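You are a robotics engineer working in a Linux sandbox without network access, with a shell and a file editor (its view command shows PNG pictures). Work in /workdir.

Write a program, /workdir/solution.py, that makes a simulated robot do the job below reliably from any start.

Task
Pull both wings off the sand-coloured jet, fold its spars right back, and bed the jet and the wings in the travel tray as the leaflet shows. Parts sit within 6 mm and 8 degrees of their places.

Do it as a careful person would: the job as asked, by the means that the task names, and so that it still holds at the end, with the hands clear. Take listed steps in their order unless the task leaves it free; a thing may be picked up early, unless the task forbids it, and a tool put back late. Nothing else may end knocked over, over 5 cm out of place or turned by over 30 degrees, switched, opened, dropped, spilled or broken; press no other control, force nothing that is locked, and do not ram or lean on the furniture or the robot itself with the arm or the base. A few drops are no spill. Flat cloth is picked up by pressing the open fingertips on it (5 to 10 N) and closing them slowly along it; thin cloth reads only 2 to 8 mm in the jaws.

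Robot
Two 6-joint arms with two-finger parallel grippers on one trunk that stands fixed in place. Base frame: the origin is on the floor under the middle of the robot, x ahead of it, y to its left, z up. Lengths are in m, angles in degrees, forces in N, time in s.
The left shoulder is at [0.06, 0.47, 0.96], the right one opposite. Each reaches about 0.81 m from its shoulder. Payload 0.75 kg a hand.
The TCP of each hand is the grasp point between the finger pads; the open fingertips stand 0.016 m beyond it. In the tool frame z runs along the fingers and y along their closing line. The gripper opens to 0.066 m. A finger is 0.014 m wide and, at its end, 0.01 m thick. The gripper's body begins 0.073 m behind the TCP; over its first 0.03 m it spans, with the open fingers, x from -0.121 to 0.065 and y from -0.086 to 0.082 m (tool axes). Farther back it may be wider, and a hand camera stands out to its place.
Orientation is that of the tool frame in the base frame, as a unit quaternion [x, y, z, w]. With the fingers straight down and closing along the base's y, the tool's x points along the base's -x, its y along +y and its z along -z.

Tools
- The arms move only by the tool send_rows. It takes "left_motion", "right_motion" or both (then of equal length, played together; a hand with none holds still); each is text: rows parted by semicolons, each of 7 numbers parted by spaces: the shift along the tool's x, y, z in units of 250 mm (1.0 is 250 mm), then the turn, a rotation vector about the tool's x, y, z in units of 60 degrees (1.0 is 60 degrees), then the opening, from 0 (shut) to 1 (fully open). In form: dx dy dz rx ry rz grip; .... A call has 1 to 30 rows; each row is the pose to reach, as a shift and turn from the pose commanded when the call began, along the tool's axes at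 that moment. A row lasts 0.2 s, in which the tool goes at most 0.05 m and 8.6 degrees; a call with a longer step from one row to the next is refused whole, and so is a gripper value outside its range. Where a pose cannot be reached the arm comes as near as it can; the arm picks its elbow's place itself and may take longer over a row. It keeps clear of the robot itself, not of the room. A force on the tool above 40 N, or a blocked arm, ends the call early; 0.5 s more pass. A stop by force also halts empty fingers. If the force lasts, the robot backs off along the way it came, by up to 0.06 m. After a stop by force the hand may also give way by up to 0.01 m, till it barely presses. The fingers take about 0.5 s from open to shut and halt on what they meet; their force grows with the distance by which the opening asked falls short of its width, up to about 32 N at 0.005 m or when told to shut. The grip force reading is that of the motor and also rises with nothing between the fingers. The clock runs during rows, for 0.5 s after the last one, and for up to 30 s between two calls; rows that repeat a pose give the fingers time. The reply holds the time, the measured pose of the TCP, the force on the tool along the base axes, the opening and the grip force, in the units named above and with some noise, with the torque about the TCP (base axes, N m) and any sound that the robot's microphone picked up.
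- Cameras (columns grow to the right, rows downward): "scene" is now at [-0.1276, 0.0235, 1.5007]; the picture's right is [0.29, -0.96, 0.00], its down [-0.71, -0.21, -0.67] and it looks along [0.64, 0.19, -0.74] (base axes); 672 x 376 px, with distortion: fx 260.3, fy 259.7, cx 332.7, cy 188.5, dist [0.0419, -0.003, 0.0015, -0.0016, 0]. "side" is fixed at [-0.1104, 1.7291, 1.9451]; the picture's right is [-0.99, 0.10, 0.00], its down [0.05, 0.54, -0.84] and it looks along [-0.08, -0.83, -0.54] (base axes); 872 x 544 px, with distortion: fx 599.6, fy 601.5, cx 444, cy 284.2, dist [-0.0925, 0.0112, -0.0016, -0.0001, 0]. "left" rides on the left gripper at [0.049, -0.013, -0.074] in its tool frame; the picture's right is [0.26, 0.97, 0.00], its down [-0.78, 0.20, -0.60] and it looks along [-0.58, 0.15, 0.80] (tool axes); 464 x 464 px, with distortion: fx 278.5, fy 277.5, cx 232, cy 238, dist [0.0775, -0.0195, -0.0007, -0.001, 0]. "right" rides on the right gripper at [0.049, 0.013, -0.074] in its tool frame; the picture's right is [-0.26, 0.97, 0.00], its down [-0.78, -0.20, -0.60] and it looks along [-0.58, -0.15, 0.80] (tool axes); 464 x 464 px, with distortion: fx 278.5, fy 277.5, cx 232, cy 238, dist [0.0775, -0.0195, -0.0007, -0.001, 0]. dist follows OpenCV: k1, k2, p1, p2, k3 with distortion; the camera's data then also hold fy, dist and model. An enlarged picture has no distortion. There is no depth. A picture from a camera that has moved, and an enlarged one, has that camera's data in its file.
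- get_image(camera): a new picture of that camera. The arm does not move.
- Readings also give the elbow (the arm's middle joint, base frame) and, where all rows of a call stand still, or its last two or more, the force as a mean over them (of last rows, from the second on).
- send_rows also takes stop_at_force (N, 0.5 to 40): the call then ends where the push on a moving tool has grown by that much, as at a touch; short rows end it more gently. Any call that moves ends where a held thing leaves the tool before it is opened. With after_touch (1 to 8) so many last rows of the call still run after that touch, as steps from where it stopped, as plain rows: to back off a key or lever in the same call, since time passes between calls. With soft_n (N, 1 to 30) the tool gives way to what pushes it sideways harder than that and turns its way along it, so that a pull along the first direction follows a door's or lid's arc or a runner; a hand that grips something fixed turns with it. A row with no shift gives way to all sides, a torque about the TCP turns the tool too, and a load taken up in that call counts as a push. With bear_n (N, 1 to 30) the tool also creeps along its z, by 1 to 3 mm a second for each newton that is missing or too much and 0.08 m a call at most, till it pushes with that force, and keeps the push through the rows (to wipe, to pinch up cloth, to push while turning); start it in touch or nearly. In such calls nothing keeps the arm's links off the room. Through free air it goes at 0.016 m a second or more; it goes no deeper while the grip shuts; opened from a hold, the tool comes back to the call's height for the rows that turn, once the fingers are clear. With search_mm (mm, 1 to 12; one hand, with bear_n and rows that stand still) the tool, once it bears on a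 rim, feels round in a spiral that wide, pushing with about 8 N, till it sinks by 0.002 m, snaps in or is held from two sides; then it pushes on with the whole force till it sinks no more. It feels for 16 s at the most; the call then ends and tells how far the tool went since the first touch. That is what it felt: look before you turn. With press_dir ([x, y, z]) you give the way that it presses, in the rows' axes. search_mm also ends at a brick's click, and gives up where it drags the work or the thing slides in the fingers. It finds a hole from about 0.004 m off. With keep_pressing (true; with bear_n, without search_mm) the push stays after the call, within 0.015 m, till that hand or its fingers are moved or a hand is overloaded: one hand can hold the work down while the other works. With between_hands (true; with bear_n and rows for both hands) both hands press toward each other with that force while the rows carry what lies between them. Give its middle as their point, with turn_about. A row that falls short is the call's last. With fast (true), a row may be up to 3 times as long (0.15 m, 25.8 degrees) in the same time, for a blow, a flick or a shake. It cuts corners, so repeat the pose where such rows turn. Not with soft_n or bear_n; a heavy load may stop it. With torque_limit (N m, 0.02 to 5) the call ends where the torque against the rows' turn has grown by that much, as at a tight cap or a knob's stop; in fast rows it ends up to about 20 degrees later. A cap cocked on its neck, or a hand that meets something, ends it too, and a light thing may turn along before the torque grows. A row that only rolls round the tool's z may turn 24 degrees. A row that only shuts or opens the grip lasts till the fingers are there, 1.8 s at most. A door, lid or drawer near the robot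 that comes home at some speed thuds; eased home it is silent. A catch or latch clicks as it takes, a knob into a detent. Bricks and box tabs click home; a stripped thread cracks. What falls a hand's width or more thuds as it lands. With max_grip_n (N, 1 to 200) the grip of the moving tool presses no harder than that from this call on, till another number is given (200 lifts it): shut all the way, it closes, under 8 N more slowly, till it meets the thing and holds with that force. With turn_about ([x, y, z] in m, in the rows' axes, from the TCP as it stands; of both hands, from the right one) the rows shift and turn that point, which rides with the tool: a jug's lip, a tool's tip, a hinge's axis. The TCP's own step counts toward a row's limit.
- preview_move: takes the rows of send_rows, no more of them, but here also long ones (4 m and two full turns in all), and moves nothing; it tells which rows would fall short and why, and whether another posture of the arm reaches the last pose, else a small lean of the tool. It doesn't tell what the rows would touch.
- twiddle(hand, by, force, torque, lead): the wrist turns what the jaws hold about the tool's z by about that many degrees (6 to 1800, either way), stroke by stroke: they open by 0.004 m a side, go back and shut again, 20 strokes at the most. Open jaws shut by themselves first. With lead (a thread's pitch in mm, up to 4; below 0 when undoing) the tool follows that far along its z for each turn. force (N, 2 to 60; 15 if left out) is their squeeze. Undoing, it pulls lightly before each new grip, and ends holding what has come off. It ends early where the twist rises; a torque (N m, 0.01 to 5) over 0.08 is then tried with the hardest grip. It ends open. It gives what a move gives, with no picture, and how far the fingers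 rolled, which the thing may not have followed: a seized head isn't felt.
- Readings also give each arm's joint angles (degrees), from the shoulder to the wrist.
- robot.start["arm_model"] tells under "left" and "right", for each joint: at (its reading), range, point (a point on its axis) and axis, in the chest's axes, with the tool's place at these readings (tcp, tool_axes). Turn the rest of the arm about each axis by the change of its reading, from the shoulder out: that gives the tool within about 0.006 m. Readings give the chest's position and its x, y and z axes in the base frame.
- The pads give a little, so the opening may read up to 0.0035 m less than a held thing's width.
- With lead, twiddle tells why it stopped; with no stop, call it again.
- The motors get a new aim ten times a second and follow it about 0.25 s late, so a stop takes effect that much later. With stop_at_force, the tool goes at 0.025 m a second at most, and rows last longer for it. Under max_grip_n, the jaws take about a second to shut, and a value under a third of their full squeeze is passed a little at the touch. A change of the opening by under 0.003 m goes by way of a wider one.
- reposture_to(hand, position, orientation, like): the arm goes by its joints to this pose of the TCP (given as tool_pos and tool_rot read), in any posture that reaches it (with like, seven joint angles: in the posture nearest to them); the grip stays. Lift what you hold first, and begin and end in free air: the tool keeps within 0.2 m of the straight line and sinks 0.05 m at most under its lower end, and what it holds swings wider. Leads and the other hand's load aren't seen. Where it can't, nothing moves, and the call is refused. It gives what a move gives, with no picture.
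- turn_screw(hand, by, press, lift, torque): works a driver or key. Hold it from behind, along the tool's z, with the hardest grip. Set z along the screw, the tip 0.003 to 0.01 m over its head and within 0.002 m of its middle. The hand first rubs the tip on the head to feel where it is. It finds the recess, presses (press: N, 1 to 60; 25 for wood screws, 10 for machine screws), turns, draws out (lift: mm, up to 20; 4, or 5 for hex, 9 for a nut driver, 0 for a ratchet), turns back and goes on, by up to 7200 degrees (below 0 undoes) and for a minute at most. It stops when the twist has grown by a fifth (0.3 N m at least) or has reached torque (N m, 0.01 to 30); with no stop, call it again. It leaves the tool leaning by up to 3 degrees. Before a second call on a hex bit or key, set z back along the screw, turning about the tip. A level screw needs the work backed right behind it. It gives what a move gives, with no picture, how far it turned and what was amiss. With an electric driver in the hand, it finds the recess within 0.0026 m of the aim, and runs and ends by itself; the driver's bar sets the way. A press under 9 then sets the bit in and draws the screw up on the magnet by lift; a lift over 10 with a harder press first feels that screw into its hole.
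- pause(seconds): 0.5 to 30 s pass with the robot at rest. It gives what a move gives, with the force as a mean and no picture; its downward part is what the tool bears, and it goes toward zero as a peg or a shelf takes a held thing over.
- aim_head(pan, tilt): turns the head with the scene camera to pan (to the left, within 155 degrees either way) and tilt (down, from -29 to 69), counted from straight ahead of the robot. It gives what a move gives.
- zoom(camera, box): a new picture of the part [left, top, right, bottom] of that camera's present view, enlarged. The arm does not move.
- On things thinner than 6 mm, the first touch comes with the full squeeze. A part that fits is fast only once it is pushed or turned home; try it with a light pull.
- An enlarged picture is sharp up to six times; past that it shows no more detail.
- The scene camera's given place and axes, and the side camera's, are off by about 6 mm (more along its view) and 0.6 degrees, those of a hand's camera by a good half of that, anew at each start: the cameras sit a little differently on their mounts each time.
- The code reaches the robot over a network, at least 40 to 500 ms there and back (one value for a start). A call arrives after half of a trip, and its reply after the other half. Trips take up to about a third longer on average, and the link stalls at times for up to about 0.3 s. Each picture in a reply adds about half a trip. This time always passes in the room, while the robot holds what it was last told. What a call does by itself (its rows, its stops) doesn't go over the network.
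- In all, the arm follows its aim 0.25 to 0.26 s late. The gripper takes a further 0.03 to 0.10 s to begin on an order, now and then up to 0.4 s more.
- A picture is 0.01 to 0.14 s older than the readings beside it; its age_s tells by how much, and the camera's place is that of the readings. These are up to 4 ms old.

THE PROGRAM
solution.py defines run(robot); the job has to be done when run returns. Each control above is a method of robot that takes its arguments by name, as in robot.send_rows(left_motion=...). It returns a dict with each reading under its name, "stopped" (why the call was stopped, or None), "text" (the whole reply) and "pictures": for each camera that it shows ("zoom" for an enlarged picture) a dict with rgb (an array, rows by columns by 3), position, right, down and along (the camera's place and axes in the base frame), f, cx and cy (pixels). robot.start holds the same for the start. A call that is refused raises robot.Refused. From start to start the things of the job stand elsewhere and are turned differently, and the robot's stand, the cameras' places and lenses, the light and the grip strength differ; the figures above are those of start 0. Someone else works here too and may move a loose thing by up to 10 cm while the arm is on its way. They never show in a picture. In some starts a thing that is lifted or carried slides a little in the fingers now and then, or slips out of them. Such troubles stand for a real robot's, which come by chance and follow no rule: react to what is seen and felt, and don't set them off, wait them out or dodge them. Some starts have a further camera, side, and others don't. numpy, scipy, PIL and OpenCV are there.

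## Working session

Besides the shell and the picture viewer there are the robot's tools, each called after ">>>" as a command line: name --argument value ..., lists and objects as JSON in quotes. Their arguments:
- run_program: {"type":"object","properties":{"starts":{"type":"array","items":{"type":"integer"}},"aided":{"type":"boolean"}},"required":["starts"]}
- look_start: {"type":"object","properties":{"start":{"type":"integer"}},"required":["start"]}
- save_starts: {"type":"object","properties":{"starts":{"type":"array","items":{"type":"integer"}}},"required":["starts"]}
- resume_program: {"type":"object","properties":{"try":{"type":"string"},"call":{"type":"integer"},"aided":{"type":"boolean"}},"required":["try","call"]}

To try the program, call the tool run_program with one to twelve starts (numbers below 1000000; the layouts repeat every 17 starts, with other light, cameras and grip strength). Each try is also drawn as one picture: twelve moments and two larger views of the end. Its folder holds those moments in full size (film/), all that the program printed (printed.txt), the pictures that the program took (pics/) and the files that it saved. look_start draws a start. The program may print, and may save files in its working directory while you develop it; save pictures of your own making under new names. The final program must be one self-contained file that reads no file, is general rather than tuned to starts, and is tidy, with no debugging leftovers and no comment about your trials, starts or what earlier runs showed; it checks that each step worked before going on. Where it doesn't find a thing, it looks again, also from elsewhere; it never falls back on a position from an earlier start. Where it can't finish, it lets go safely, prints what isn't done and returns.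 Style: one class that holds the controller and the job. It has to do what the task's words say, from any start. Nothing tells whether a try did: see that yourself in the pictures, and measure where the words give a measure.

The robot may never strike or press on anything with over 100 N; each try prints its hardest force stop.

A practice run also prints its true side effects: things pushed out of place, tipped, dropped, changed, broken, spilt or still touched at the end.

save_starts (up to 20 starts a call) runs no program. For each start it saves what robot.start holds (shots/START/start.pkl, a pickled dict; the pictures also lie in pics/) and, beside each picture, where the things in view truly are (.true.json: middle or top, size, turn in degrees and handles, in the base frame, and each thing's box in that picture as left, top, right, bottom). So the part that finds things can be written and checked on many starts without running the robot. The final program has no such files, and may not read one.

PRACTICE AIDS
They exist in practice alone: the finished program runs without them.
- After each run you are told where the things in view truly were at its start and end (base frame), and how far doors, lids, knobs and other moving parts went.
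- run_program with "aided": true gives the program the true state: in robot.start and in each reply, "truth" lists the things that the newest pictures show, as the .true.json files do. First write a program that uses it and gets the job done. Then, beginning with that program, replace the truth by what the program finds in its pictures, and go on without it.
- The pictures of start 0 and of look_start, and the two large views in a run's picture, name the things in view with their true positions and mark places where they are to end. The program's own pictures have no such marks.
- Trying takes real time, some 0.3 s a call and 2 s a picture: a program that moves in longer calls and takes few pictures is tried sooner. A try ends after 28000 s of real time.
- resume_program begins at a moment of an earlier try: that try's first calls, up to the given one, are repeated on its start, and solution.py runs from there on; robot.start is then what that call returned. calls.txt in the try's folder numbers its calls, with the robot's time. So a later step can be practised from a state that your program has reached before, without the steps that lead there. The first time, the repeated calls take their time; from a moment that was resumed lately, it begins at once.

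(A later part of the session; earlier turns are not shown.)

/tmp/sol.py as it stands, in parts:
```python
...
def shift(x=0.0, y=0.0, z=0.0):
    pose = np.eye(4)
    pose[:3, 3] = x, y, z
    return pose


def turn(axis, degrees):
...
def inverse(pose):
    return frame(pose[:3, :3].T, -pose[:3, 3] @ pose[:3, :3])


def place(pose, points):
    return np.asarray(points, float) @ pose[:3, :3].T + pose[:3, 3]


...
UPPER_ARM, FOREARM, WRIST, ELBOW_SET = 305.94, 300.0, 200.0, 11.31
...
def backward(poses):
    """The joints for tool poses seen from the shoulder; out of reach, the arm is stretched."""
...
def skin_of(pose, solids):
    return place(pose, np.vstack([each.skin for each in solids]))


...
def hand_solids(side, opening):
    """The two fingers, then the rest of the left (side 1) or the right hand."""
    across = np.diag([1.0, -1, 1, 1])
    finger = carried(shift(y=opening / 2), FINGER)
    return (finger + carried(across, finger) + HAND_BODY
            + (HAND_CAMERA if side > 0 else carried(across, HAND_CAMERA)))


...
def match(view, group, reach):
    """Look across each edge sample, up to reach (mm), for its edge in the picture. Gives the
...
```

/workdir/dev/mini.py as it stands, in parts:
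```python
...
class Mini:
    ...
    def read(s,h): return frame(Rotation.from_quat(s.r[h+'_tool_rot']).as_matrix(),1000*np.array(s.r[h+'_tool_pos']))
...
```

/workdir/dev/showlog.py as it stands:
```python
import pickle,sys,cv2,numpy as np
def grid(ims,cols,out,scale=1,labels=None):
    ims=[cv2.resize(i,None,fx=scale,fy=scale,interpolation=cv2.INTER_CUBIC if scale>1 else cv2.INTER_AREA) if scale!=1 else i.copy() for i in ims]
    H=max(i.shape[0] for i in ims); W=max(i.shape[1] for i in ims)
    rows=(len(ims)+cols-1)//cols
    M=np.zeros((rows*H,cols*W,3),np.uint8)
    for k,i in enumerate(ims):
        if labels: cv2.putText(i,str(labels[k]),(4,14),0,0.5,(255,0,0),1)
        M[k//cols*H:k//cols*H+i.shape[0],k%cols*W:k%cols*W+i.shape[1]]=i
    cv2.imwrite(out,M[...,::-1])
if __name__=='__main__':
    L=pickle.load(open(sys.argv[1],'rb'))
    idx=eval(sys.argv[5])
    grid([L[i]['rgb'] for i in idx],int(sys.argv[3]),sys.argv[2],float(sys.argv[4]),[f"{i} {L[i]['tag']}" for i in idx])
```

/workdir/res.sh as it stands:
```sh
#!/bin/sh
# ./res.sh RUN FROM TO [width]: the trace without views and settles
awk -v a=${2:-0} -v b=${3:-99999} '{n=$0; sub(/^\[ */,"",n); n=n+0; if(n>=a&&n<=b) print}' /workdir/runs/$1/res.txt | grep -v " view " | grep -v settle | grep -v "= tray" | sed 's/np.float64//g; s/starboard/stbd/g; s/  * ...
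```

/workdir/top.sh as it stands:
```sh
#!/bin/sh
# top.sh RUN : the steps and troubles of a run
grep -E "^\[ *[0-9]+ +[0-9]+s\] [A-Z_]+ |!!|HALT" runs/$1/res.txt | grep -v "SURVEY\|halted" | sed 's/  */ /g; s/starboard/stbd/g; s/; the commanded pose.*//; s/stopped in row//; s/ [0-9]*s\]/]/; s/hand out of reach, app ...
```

```bash
cd /workdir; ./res.sh 047_start37 36 75 200; grep -h "jet came along" runs/04[3-7]*/res.txt | cut -c1-130 | awk '{print $6}' | sort -n | tr '\n' ' '; grep -h "jet came along" runs/04[3-7]*/res.txt | head -3
```

```text
[37 119s] SURVEY .
[47 153s] = jet [-3.7 317.3 0.1] h-8.1 t0.3 | err [-1. 0.2 0.1] dh-0.1 tt0
[47 153s] = port wing [-108.8 167. 57.7] h0.8 t12.9 | err [-0.8 0. -0.3] dh0.8 tt13 level0 sc0.90 w4.08
[47 153s] = stbd wing [127.5 168.7 2.5] h3.5 t0.0 | err [1.5 0.7 -0.5] dh0.5 tt0 level1 sc0.80 w1.76
[47 153s] = spars {-1: (-0.5), 1: (-0.5)} [0.0, 0.0] ['the port spar is not folded', 'the stbd spar is not folded', 'the jet is not in its bed', 'the port wing is not in its bed', 'the stbd wing is no
[47 153s] TAKE_OFF port wing
[47 153s] plan port wing left (-1, 5, -15, -1) -> [-142.8 167. 59.5] h1 t13 0.6s
[47 153s] PICK left port wing (-1, 5, -15, -1)
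[49 162s] follow 0.80 n95 step[-0.5 0.4 0.9 0.2 -0.5 0.1] port wing [-109.3 167.4 58.6] h0.9 t12.6 | err [-1.3 0.4 0.6] dh0.9 tt13
[51 164s] follow 0.85 n101 step[-0.1 -0. -0.4 -0.2 0. 0.2] port wing [-109.4 167.4 58.2] h1.0 t12.5 | err [-1.4 0.4 0.2] dh1.0 tt13
[57 177s] jaws 0.0 -> 37.5 gf 21.1 tool [-118.6 155.7 64.5] F[-0.1 0.6 0. ]
[58 177s] follow 0.71 n75 step[0.8 -1.6 -0.4 -1.7 1.5 0.8] port wing [-108.6 165.8 57.8] h1.5 t12.9 | err [-1.6 0.8 -0.2] dh1.5 tt12
[61 181s] jet came along 0.27 jet [-12.8 310.5 0.1] h-16.6 t0.4 | err [-0.9 0.2 0.1] dh0.4 tt0
[63 184s] follow 0.75 n77 step[0.8 -0.3 0.1 -2. -1.8 -0.4] port wing [-142.5 165.9 57.3] h0.6 t10.8 | err [-1.5 0.9 0.3] dh0.6 tt11
[63 184s] LIFT left 25
[65 187s] follow 0.75 n82 step[-0.9 2.6 19. -0.9 5.9 0.2] port wing [-143.4 168.5 76.3] h0.6 t16.1 | err [-1.4 0.5 -0.7] dh1.6 tt17
[65 187s] LAY_ASIDE port wing
[65 187s] plan port wing left (-1, 5, -15, -1) -> [-100. 380. 2.5] h-120 t0 0.5s
[65 187s] SET_WING_DOWN left .
[67 199s] HALT left ['stopped in row 12 (left hand): the held thing left the tool; the commanded pose is now the measured one'] [-1.6 0.7 -0.5]
[67 199s] !! Trouble the left arm halted: stopped in row 12 (left hand): the held thing left the tool; the commanded pose is now the measured one
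[67 199s] RECOVER
[67 199s] RELEASE left
[68 200s] jaws 20.0 -> 19.8 gf 0.0 tool [-107.7 311.9 70. ] F[-2.6 0.9 1. ]
[70 205s] SURVEY .
-0.05 -0.04 along along along along along along along along along along 0.47 0.73 0.88 0.92 0.99 1.01 1.04 [ 65   196s]   jet came along 0.77 jet [ 22.1 267.1  -0.8] h-22.2 t0.4 | err [-0.2  0.  -0.8] dh-0.2 tt0
[ 68   201s]   jet came along 0.85 jet [ -3.6 262.4  -0.5] h-25.4 t2.2 | err [ 0.4  0.2 -2.5] dh0.6 tt4
[ 80   182s]   jet came along 0.00 jet [ 11.4 222.7  -0.5] h-1.9 t0.1 | err [ 0.3 -0.3 -0.5] dh0.1 tt0
```

```bash
cd /workdir; for r in 047_start51 047_start68 047_start85 047_start66 047_start83; do echo == $r; ./top.sh $r 175 | grep -v "SURVEY\|RECOVER" | head -32; done
```

```text
== 047_start51
[ 48] PRY stbd wing [ 48] !! NoWay the hands cannot both get at the jet [ 48] WORK_LOOSE stbd wing [ 48] !! NoWay the hands cannot both get at the jet [ 48] BRING_JET_BETWEEN stbd wing [ 94] PRY stbd wing [157] FOLD -1 [164] !! Trouble the jet is not where it should be [186] FOLD -1 [205] FOLD 1 [226] STOW jet [260] STOW jet [309] STOW port wing [334] STOW port wing [341] !! Trouble the port wing is not where it should be [354] STOW port wing [381] STOW port wing [411] STOW stbd wing [438] STOW stbd wing 
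== 047_start68
[ 48] PRY stbd wing [ 48] !! NoWay the hands cannot both get at the jet [ 48] WORK_LOOSE stbd wing [ 48] !! NoWay the hands cannot both get at the jet [ 48] BRING_JET_BETWEEN stbd wing [ 94] PRY stbd wing [111] HALT left ['left OOR: row 1 (row 1: the arm would meet the other arm; short by 0.005 m and 0.0 degrees)'] [ 0.5 -0.4 0.5] [147] WORK_LOOSE stbd wing [173] HALT right [' 10 (right hand): the arm was blocked [204] TAKE_OFF stbd wing [204] !! NoWay no way was found to move the stbd wing [204] PRY stbd wing [221] HALT left ['left OOR: row 3 (row 3: the arm would meet the other arm; short by 0.006 m and 0.0 degrees)'] [-4.9 5.1 0.8] [242] TAKE_OFF stbd wing [242] !! NoWay no way was found to move the stbd wing [242] WORK_LOOSE stbd wing [242] !! NoWay the hands cannot both get at the jet [242] BRING_JET_BETWEEN stbd wing [256] HALT left [' 9 (left hand): the held thing left the tool [286] TAKE_OFF stbd wing [303] !! Trouble the stbd wing sits tight [326] TAKE_OFF stbd wing [341] !! Trouble the stbd wing sits tight [364] WORK_LOOSE stbd wing [364] !! NoWay the hands cannot both get at the jet [364] TAKE_OFF stbd wing [364] !! NoWay no way was found to move the stbd wing [364] PRY stbd wing [385] HALT left ['left OOR: row 1 (row 1: joint 2 at its end (1 is at the shoulder); short by 0.012 m and 2.0 degrees)'] [-6.2 5.3 -0.1] [407] WORK_LOOSE stbd wing [407] !! NoWay the hands cannot both get at the jet [407] TAKE_OFF stbd wing [407] !! NoWay no way was found to move the stbd wing [407] BRING_JET_BETWEEN stbd wing [440] WORK_LOOSE stbd wing [478] HALT right [' 5 (right hand): the arm was blocked [499] TAKE_OFF stbd wing [499] !! NoWay no way was found to move the stbd wing [499] WORK_LOOSE stbd wing [499] !! NoWay the hands cannot both get at the jet [499]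 PRY stbd wing [549] BRING_JET_NEARER stbd wing [583] DRAG stbd wing [601] TAKE_OFF stbd wing [615] HALT left [' 13 (left hand): the held thing left the tool [630] TAKE_OFF stbd wing [645] HALT left [' 1 (left hand): the held thing left the tool [659] BRING_JET_NEARER stbd wing [693] DRAG stbd wing [711] FOLD -1 [715] !! Trouble the jet is not where it should be [730] FOLD -1 [750] FOLD 1 [769] STOW jet [781] HALT left [' 16 (left hand): the held thing left the tool [795] STOW jet [822] STOW jet [870] STOW port wing [895] STOW port wing [939] STOW stbd wing [966] STOW stbd wing 
== 047_start85
[ 46] PRY stbd wing [ 46] !! NoWay the hands cannot both get at the jet [ 46] WORK_LOOSE stbd wing [ 46] !! NoWay the hands cannot both get at the jet [ 46] BRING_JET_BETWEEN stbd wing [ 92] PRY stbd wing [111] HALT left ['left OOR: row 3 (row 3: the arm would meet the other arm; short by 0.007 m and 0.0 degrees)'] [ 1.1 -0.5 1.5] [147] WORK_LOOSE stbd wing [183] !! Trouble the stbd wing slipped out of the fingers [219] TAKE_OFF stbd wing [234] !! Trouble the stbd wing sits tight [265] TAKE_OFF stbd wing [281] !! Trouble the stbd wing sits tight [310] PRY stbd wing [329] HALT left ['left OOR: row 1 (row 1: the arm would meet the other arm; short by 0.008 m and 1.0 degrees)'] [-0.9 1.1 1.6] [366] WORK_LOOSE stbd wing [394] HALT right [' 6 (right hand): the arm was blocked [417] BRING_JET_BETWEEN stbd wing [449] TAKE_OFF stbd wing [462] !! Trouble the stbd wing sits tight [479] TAKE_OFF stbd wing [492] !! Trouble the stbd wing sits tight [509] PRY stbd wing [553] BRING_JET_NEARER stbd wing [590] DRAG stbd wing [594] !! Trouble the stbd wing is not where it should be [608] FOLD -1 [629] FOLD 1 [648] FOLD 1 [667] STOW jet [705] STOW jet [746] STOW port wing [771] STOW port wing [819] STOW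 stbd wing [844] STOW stbd wing [850] !! Trouble the stbd wing is not where it should be [864] STOW stbd wing [890] STOW stbd wing 
== 047_start66
[ 55] TAKE_OFF port wing [ 76] !! Trouble the port wing sits tight [100] PRY stbd wing [100] !! NoWay the hands cannot both get at the jet [100] WORK_LOOSE stbd wing [100] !! NoWay the hands cannot both get at the jet [100] BRING_JET_BETWEEN stbd wing [112] !! Trouble the jet is not where it should be [132] PRY stbd wing [132] !! NoWay the hands cannot both get at the jet [132] WORK_LOOSE stbd wing [132] !! NoWay the hands cannot both get at the jet [132] TAKE_OFF stbd wing [132] !! NoWay no way was found to move the stbd wing [132] BRING_JET_BETWEEN stbd wing [178] PRY stbd wing [223] TAKE_OFF stbd wing [230] !! Trouble the fingers missed the stbd wing [244] FOLD -1 [261] FOLD 1 [281] STOW jet [281] !! NoWay no way was found to move the jet [281] LAY_ASIDE port wing [281] !! NoWay no way was found to move the port wing [281] LAY_ASIDE stbd wing [281] !! NoWay no way was found to move the stbd wing [281] DRAG jet [298] STOW jet [359] STOW port wing [359] !! NoWay no way was found to move the port wing [359] STOW stbd wing [359] !! NoWay no way was found to move the stbd wing [359] LAY_ASIDE stbd wing [359] !! NoWay no way was found to move the stbd wing [359] DRAG port wing [382] STOW port wing [422] STOW stbd wing [422] !! NoWay no way was found to move the stbd wing [422] STOW port wing [466] STOW stbd wing [466] !! NoWay no way was found to move the stbd wing [466] STOW port wing [477] !! Trouble the fingers missed the port wing [498] STOW port wing [557] STOW stbd wing 
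== 047_start83
[ 55] TAKE_OFF port wing [ 70] !! Trouble the port wing sits tight [ 93] PRY port wing [ 93] !! NoWay the port wing is not on a spar [ 93] PRY stbd wing [ 93] !! NoWay the hands cannot both get at the jet [ 93] WORK_LOOSE port wing [156] PRY stbd wing [156] !! NoWay the hands cannot both get at the jet [156] WORK_LOOSE stbd wing [156] !! NoWay the hands cannot both get at the jet [156] BRING_JET_BETWEEN stbd wing [195] PRY stbd wing [233] TAKE_OFF stbd wing [243] HALT left [' 1 (left hand): the held thing left the tool [244] !! Trouble the fingers missed the stbd wing [274] TAKE_OFF stbd wing [284] !! Trouble the fingers missed the stbd wing [317] FOLD -1 [347] FOLD 1 [375] STOW jet [375] !! NoWay no way was found to move the jet [375] LAY_ASIDE stbd wing [416] STOW jet [416] !! NoWay no way was found to move the jet [416] DRAG jet [434] STOW jet [434] !! NoWay no way was found to move the jet [434] LAY_ASIDE port wing [434] !! NoWay no way was found to move the port wing [434] LAY_ASIDE stbd wing [462] STOW jet [462] !! NoWay no way was found to move the jet [462] LAY_ASIDE port wing [462] !! NoWay no way was found to move the port wing [462] DRAG jet [479] STOW jet [495] HALT right [' 21 (right hand): the held thing left the tool [502] STOW jet [538] STOW port wing [565] STOW port wing [621] STOW port wing [676] STOW stbd wing [702] STOW stbd wing 
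```

```bash
cd /workdir; ./res.sh 047_start68 94 147 190; ./res.sh 047_start51 94 135 190
```

```text
[94 314s] = jet [-39.8 261.7 -0.2] h-30.0 t0.1 | err [-0.7 0.6 -0.2] dh-0.0 tt0
[94 314s] = stbd wing [22.1 179.5 45.7] h-19.1 t2.7 | err [0.1 0.5 0.7] dh-0.1 tt3 level0 sc0.61 w5.14
[94 314s] = spars {-1: (0.5), 1: (-0.5)} [0.1, 0.0] ['the port spar is not folded', 'the stbd spar is not folded', 'the jet is not in its bed', 'the port wing is not in its bed', 'the stbd w
[94 314s] PRY stbd wing
[94 314s] HOLD_JET right (0, 1, 45, -1) stbd wing
[97 340s] PICK right jet (0, 1, 45, -1)
[99 346s] follow 0.85 n124 step[-1.1 -0.7 1. -0.1 0.1 -0.1] jet [-40.9 261. 0.8] h-30.1 t0.1 | err [-1.8 0. 0.8] dh-0.1 tt0
[101 349s] follow 0.90 n52 step[0.7 -0.5 0.2 -0. 0.2 -0.2] jet [-40.2 260.4 1. ] h-30.4 t0.3 | err [-0.9 -0.5 1. ] dh-0.4 tt0
[105 357s] jaws 0.0 -> 1.9 gf 33.0 tool [-88.4 118.5 61.8] F[-0.7 -0.3 -0.4]
[106 357s] follow 0.86 n44 step[-0.5 0.7 1.9 1.5 -0.8 0.2] jet [-40.6 261.1 3. ] h-30.1 t1.6 | err [-2.1 -1.2 1. ] dh-0.1 tt2
[108 363s] follow 0.70 n61 step[0.9 0.8 -0.1 0.1 -0.3 0.1] stbd wing [21.5 178.6 47.5] h-19.1 t4.3 | err [-0.5 0.6 1.5] dh-0.1 tt4
[109 365s] jaws 0.0 -> 0.0 gf 26.2 tool [26.3 109.5 114.3] F[1.5 -0.8 -0.5]
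[111 369s] HALT left ['left hand out of reach, approached as far as the arm can: row 1 (row 1: the arm would meet the other arm; short by 0.005 m and 0.0 degrees)'] [0.5 -0.4 0.5]
[111 369s] !! Trouble the left arm halted: out of reach
[111 369s] RECOVER
[111 369s] RELEASE left
[112 370s] jaws 20.0 -> 19.9 gf 0.1 tool [43.7 105.8 62.3] F[-1.5 1.1 1.4]
[115 377s] RELEASE right
[116 378s] jaws 21.9 -> 21.9 gf 0.4 tool [-88.7 118.4 62.3] F[1.3 -0.4 -0.8]
[118 383s] SURVEY .
[147 494s] = jet [-39.7 261.9 -0.2] h-29.4 t0.1 | err [-0.7 0.8 -0.2] dh-0.4 tt0
[147 494s] = stbd wing [23.1 182.4 45.5] h-16.3 t2.4 | err [0.1 0.4 0.5] dh-0.3 tt3 level0 sc0.64 w3.53
[147 494s] = spars {-1: (0.5), 1: (0.0)} [0.0, -0.0] ['the port spar is not folded', 'the stbd spar is not folded', 'the jet is not in its bed', 'the port wing is not in its bed', 'the stbd 
[147 494s] WORK_LOOSE stbd wing
[147 494s] plan stbd wing left (1, 5, 33, 1) -> [116.7 132.7 45.5] h-16 t2 0.4s
[147 494s] HOLD_JET right (0, -1, 45, 1) stbd wing
[147 494s] PICK right jet (0, -1, 45, 1)
[94 282s] = jet [-41.2 257.2 -0.2] h-29.6 t0.1 | err [-1.2 0.1 -0.2] dh0.4 tt0
[94 282s] = stbd wing [21.1 175.4 45.8] h-18.6 t3.1 | err [0.1 0.4 0.8] dh0.4 tt3 level0 sc0.67 w5.81
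[94 282s] = spars {-1: (0.5), 1: (0.0)} [0.1, 0.3] ['the port spar is not folded', 'the stbd spar is not folded', 'the jet is not in its bed', 'the port wing is not in its bed', 'the stbd wi
[94 282s] PRY stbd wing
[94 282s] HOLD_JET right (0, 1, 45, 1) stbd wing
[97 308s] PICK right jet (0, 1, 45, 1)
[100 316s] follow 0.97 n114 step[-0.5 -0.2 -0. 0.1 -0.1 0.1] jet [-41.7 257. -0.2] h-29.5 t0.2 | err [-1.7 -0.2 -0.2] dh0.5 tt0
[103 320s] follow 0.97 n104 step[-0.2 0.3 -0. 0.1 -0.1 -0. ] jet [-41.9 257.3 -0.2] h-29.5 t0.3 | err [-2. 0.1 -0.2] dh0.5 tt0
[110 332s] jaws 0.0 -> 2.0 gf 25.0 tool [-88. 114.4 59.4] F[1.1 1.1 -0.3]
[111 332s] follow 0.89 n88 step[0.9 3.5 3.3 3.7 -1.6 -0.1] jet [-40.9 260.8 3.1] h-29.5 t4.4 | err [-2.4 0.3 -1.1] dh0.5 tt4
[113 338s] follow 0.77 n69 step[0.4 0.3 1.7 -0.2 -0.5 0.1] stbd wing [20.5 176.3 46.9] h-18.4 t7.3 | err [-0.5 1.3 0.9] dh-0.4 tt7
[114 340s] jaws 0.0 -> 0.0 gf 20.2 tool [14.3 118.1 105.7] F[0.9 -1.2 -0.8]
[125 388s] RELEASE right 60
[126 389s] jaws 21.9 -> 22.0 gf 0.9 tool [-88.1 117. 65.3] F[-1.1 0.2 0.2]
[128 394s] SURVEY .
```

```bash
cd /workdir/dev; cat > t63.py <<'E'
from lib import *
import re
def arm_pts(side,R):
    sh=shift(60,side*470,960); j=backward(inverse(sh)@R)
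    el=(sh@turn('z',j[0])@turn('y',j[1]+ELBOW_SET)@shift(z=UPPER_ARM))[:3,3]; wr=place(R,(0,0,-WRIST))
    return el,wr
for run in sys.argv[1:]:
    M=pickle.load(open(f'/workdir/runs/{run}/moves.pkl','rb')); T=open(f'/workdir/runs/{run}/res.txt').read()
    halts={int(m.group(1)):m.group(2) for m in re.finditer(r'\[ *(\d+) +\d+s\] +HALT.*(meet the other|joint 2)',T)}
    last={}; best=[]
    for m in M:
        last[m['arm']]=m
        if len(last)<2: continue
        l,r=last['left']['R'],last['right']['R']
        if np.linalg.norm(l[:3,3]-r[:3,3])>260: continue
        if not np.isfinite(l).all(): continue
        a=skin_of(l,hand_solids(1,10)); b=skin_of(r,hand_solids(-1,2)); d,i=cKDTree(a).query(b); k=d.argmin()
        (e1,w1),(e2,w2)=arm_pts(1,l),arm_pts(-1,r)
        f1,f2=np.linspace(e1,w1,30),np.linspace(e2,w2,30)
        row=(m['n'],d[k].round(),place(inverse(l),a[i[k]]).round(),place(inverse(r),b[k]).round(),'wr-wr',np.linalg.norm(w1-w2).round(),'f-f',cKDTree(f1).query(f2)[0].min().round(),'lh-rf',cKDTree(a).query(f2)[0].min().round(),'rh-lf',cKDTree(b).query(f1)[0].min().round(),halts.get(m['n'],''))
        if m['n'] in halts: print(run,*row)
        else: best.append(row)
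    best.sort(key=lambda r:r[1])
    for row in best[:2]: print(run,'  ok',*row)
E
python3 t63.py 047_start68 047_start85 047_start51 047_start66 047_start83 047_start41 047_start46 045_start34 045_start32
```

```text
047_start68 111 18.0 [  30.   18. -155.] [-121.  -24.  -93.] wr-wr 206.0 f-f 204.0 lh-rf 153.0 rh-lf 63.0 meet the other
047_start68 221 25.0 [  30.  -10. -182.] [-121.  -24.  -93.] wr-wr 208.0 f-f 204.0 lh-rf 161.0 rh-lf 56.0 meet the other
047_start68 385 38.0 [ 22.  86. -73.] [ 15.   8. -13.] wr-wr 221.0 f-f 221.0 lh-rf 177.0 rh-lf 121.0 joint 2
047_start68   ok 457 0.0 [-30. -86. -76.] [-104.   -5.  -93.] wr-wr 248.0 f-f 248.0 lh-rf 146.0 rh-lf 119.0 
047_start68   ok 482 1.0 [-30. -86. -97.] [-104.  -22.  -93.] wr-wr 237.0 f-f 237.0 lh-rf 148.0 rh-lf 96.0 
047_start85 111 17.0 [  30.   14. -155.] [-121.  -24.  -93.] wr-wr 206.0 f-f 205.0 lh-rf 152.0 rh-lf 63.0 meet the other
047_start85 329 19.0 [  30.    5. -142.] [-121.  -24.  -93.] wr-wr 189.0 f-f 185.0 lh-rf 141.0 rh-lf 54.0 meet the other
047_start85   ok 333 0.0 [  65.  -27. -100.] [ -95.  -24. -115.] wr-wr 201.0 f-f 200.0 lh-rf 128.0 rh-lf 88.0 
047_start85   ok 325 1.0 [  55.  -26. -100.] [ -95.  -24. -115.] wr-wr 191.0 f-f 191.0 lh-rf 120.0 rh-lf 82.0 
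047_start51   ok 112 17.0 [ 65.  -2. -68.] [ 65.  30. -84.] wr-wr 210.0 f-f 210.0 lh-rf 135.0 rh-lf 139.0 
047_start51   ok 114 17.0 [ 65.  -2. -68.] [ 65.  30. -84.] wr-wr 210.0 f-f 210.0 lh-rf 135.0 rh-lf 139.0 
047_start66   ok 202 22.0 [  65.   -2. -100.] [ 22.  86. -78.] wr-wr 176.0 f-f 164.0 lh-rf 143.0 rh-lf 87.0 
047_start66   ok 196 27.0 [ 22.  63. -75.] [ 65.  30. -68.] wr-wr 177.0 f-f 176.0 lh-rf 118.0 rh-lf 131.0 
047_start83   ok 210 16.0 [ 22.  86. -73.] [ 65.  15. -68.] wr-wr 198.0 f-f 198.0 lh-rf 136.0 rh-lf 141.0 
047_start83   ok 212 17.0 [ 22.  86. -73.] [ 65.  15. -68.] wr-wr 200.0 f-f 200.0 lh-rf 137.0 rh-lf 142.0 
047_start41   ok 234 13.0 [ 12. -18.  -2.] [  7. -10.  16.] wr-wr 369.0 f-f 369.0 lh-rf 224.0 rh-lf 191.0 
047_start41   ok 233 18.0 [ 19. -22. -24.] [  7. -10.  16.] wr-wr 360.0 f-f 360.0 lh-rf 218.0 rh-lf 176.0 
047_start46   ok 173 17.0 [ -8. -15.  13.] [ 7.  6. 16.] wr-wr 424.0 f-f 424.0 lh-rf 229.0 rh-lf 215.0 
047_start46   ok 175 17.0 [ -7. -14.  16.] [ 7.  7. 16.] wr-wr 425.0 f-f 425.0 lh-rf 229.0 rh-lf 216.0 
045_start34   ok 108 1.0 [-30. -82. -82.] [-91.  20. -93.] wr-wr 249.0 f-f 249.0 lh-rf 137.0 rh-lf 123.0 
045_start34   ok 118 10.0 [ 22. -86. -76.] [-24. -24. -29.] wr-wr 218.0 f-f 218.0 lh-rf 161.0 rh-lf 57.0 
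045_start32   ok 488 21.0 [ 19. -12. -24.] [  7. -10.  16.] wr-wr 360.0 f-f 360.0 lh-rf 220.0 rh-lf 177.0 
045_start32   ok 486 22.0 [ 19. -12. -24.] [  7. -10.  16.] wr-wr 360.0 f-f 360.0 lh-rf 221.0 rh-lf 175.0 
```

```bash
cd /workdir/dev; cat > t64.py <<'E'
from lib import *
import re
rows=[]
for run in sys.argv[1:]:
    try: M=pickle.load(open(f'{run}/moves.pkl','rb'))
    except Exception: continue
    T=open(f'{run}/res.txt').read().split('\n')
    for i,l in enumerate(T):
        m=re.match(r'\[ *(\d+) +\d+s\] +SET_JET_DOWN (\w+)',l)
        if not m: continue
        n0=int(m.group(1)); arm=m.group(2); note=''; plan=''
        for q in T[i::-1]:
            if 'plan jet' in q: plan=q.split('plan jet')[1][:60]; break
        for q in T[i+1:]:
            if 'HALT' in q and not note: note=q.split('hand):')[-1][:30]
            if '!!' in q and not note: note=q.split('!!')[1][:40]
            if 'RELEASE' in q: n1=int(q[1:].split()[0]); break
        mv=[x for x in M if n0<x['n']<=n1 and x['arm']==arm]
        if not mv: continue
        s=1 if arm=='left' else -1; r=[np.hypot(x['R'][0,3]-60,x['R'][1,3]-470*s) for x in mv]
        lag=[x['aim'][1]-x['read'][1] for x in mv]
        rows.append((max(r),run[-11:],n0,f'r0 {r[0]:.0f} max {max(r):.0f} lag {lag[0]:.1f} {min(lag):.1f}',plan,note))
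for r in sorted(rows,reverse=True)[:34]: print(*r[1:])
print(len(rows)); print([ (round(r[0]),r[-1]) for r in sorted(rows,reverse=True)[34:] if r[-1]])
E
python3 t64.py ../runs/04[3-7]_*; cd ..; grep "jet came along" runs/04[3-7]*/res.txt | sed 's/runs\///; s/\/res.txt:\[//' | awk '{printf "%s:%s ", $1, $(7)=="along"?$8:$7}'
```

```text
047_start41 82 r0 701 max 707 lag -1.5 -2.5  right (0, -1, 45, 1) -> [ -20.  -214.9    7. ] h-0 t0 0.2s  the arm was blocked; the comm
045_start23 76 r0 702 max 703 lag -2.0 -2.2  right (0, 1, 45, -1) -> [ -20.  -214.9    7. ] h-0 t0 0.2s 
/043_start7 85 r0 700 max 700 lag -2.0 -2.0  right (0, -1, 45, 1) -> [ -20.  -214.9    7. ] h-0 t0 0.1s 
045_start24 110 r0 698 max 700 lag -1.8 -1.8  right (0, -1, 45, 1) -> [ -20.1 -214.8    7. ] h-0 t0 0.1s 
045_start25 79 r0 690 max 693 lag -1.8 -2.0  right (0, -1, 45, 1) -> [ -20.  -214.9    7. ] h-0 t0 0.2s 
047_start50 138 r0 693 max 693 lag -2.2 -4.3  right (0, -1, 45, 1) -> [ -20. -215.    7.] h-0 t0 0.2s  the arm was blocked; the comm
045_start18 118 r0 687 max 687 lag -2.0 -2.0  right (0, -1, 45, 1) -> [ -20.1 -214.9    7. ] h-0 t0 0.1s 
047_start41 111 r0 678 max 681 lag -1.8 -1.9  right (0, -1, 35, 1) -> [ -20.  -214.9    7. ] h-0 t0 0.1s 
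043_start12 79 r0 675 max 676 lag -1.7 -1.7  right (0, 1, 45, 1) -> [ -19.8 -215.     7. ] h-0 t0 0.1s 
047_start50 165 r0 669 max 670 lag -2.0 -2.0  right (0, -1, 35, 1) -> [ -19.9 -215.     7. ] h-0 t0 0.2s 
047_start46 78 r0 670 max 670 lag -2.1 -2.1  right (0, 1, 45, 1) -> [ -20.1 -214.8    7. ] h-0 t0 0.2s 
047_start83 172 r0 664 max 667 lag -2.0 -2.0  right (0, -1, 35, -1) -> [-60. 340.   0.] h-30 t0 0.2s 
047_start66 310 r0 662 max 662 lag -2.2 -2.2  right (0, 1, 35, -1) -> [ -19.9 -215.     7. ] h-0 t0 0.2s 
045_start32 170 r0 662 max 662 lag -2.3 -2.3  right (0, -1, 35, -1) -> [-60. 260.   0.] h-45 t0 0.1s 
045_start39 162 r0 661 max 661 lag -2.2 -2.2  right (0, -1, 35, 1) -> [ -19.8 -215.     7. ] h-0 t0 0.1s 
047_start49 109 r0 650 max 654 lag -2.0 -2.0  right (0, -1, 35, -1) -> [-60. 340.   0.] h-30 t0 0.2s 
045_start18 60 r0 652 max 654 lag -2.5 -2.5  left (0, 1, -20, 1) -> [ 20. 320.   0.] h-15 t0 0.2s 
045_start43 118 r0 652 max 652 lag -2.4 -2.4  right (0, -1, 35, 1) -> [ -20.1 -215.     7. ] h-0 t0 0.2s 
047_start38 106 r0 646 max 650 lag -1.7 -1.9  right (0, -1, 35, 1) -> [ -19.8 -215.     7. ] h-0 t0 0.2s 
045_start30 134 r0 646 max 646 lag -2.0 -2.0  right (0, -1, 35, 1) -> [ -20. -215.    7.] h-0 t0 0.1s 
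045_start27 167 r0 645 max 645 lag -1.9 -1.9  right (0, -1, 45, 1) -> [ -20.1 -214.8    7. ] h-0 t0 0.1s 
045_start28 192 r0 645 max 645 lag -2.1 -2.1  right (0, 1, 45, 1) -> [ -19.8 -214.7    7. ] h-0 t0 0.1s 
045_start19 157 r0 638 max 638 lag -2.0 -2.0  right (0, -1, 35, -1) -> [ -20.  -214.9    7. ] h-0 t0 0.2s 
043_start15 108 r0 629 max 632 lag -1.8 -1.8  right (0, 1, 45, 1) -> [-120.  240.    0.] h15 t0 0.1s 
045_start19 122 r0 627 max 632 lag -2.0 -2.0  right (0, 1, 35, -1) -> [ -20.  -214.9    7. ] h-0 t0 0.1s  the held thing left the tool;
047_start83 489 r0 626 max 629 lag -1.9 -1.9  right (0, 1, 35, -1) -> [ -19.6 -215.     7. ] h-0 t0 0.2s  the held thing left the tool;
044_start17 88 r0 516 max 629 lag -1.6 -1.9  left (0, 1, -20, 1) -> [-60. 120.   0.] h90 t0 0.2s 
045_start43 91 r0 627 max 627 lag -1.7 -1.7  left (0, -1, -20, 1) -> [-80. 260.   0.] h0 t0 0.8s 
045_start34 333 r0 624 max 624 lag -2.0 -2.0  right (0, 1, 35, -1) -> [ -20.  -214.8    7. ] h-0 t0 0.2s 
045_start19 76 r0 623 max 623 lag -1.7 -1.9  left (0, -1, -20, 1) -> [-80. 180.   0.] h-60 t0 0.6s 
045_start39 122 r0 613 max 614 lag -2.0 -2.0  left (0, -1, -20, 1) -> [-80. 260.   0.] h0 t0 0.7s 
045_start28 59 r0 614 max 614 lag -1.8 -1.8  left (0, -1, -20, 1) -> [-60. 280.   0.] h135 t0 0.2s 
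043_start15 419 r0 602 max 611 lag -1.9 -1.9  right (0, 1, 35, 1) -> [ -19.5 -214.8    7. ] h-0 t0 0.1s 
047_start49 319 r0 595 max 597 lag -1.9 -1.9  right (0, 1, 35, -1) -> [ -19.8 -215.1    7. ] h-0 t0 0.2s 
60
[(509, ' the held thing left the tool;'), (446, ' the held thing left the tool;')]
043_start15:0.77 043_start15:0.85 045_start27:0.00 045_start27110:jet 045_start28100:jet 045_start32:0.74 047_start37:0.27 047_start49:0.77 047_start50:0.02 047_start50:-0.04 047_start66:0.82 047_start68302:jet 047_start68340:jet 047_start68644:jet 047_start83:0.89 047_start85233:jet 047_start85280:jet 047_start85461:jet 047_start85491:jet 
```

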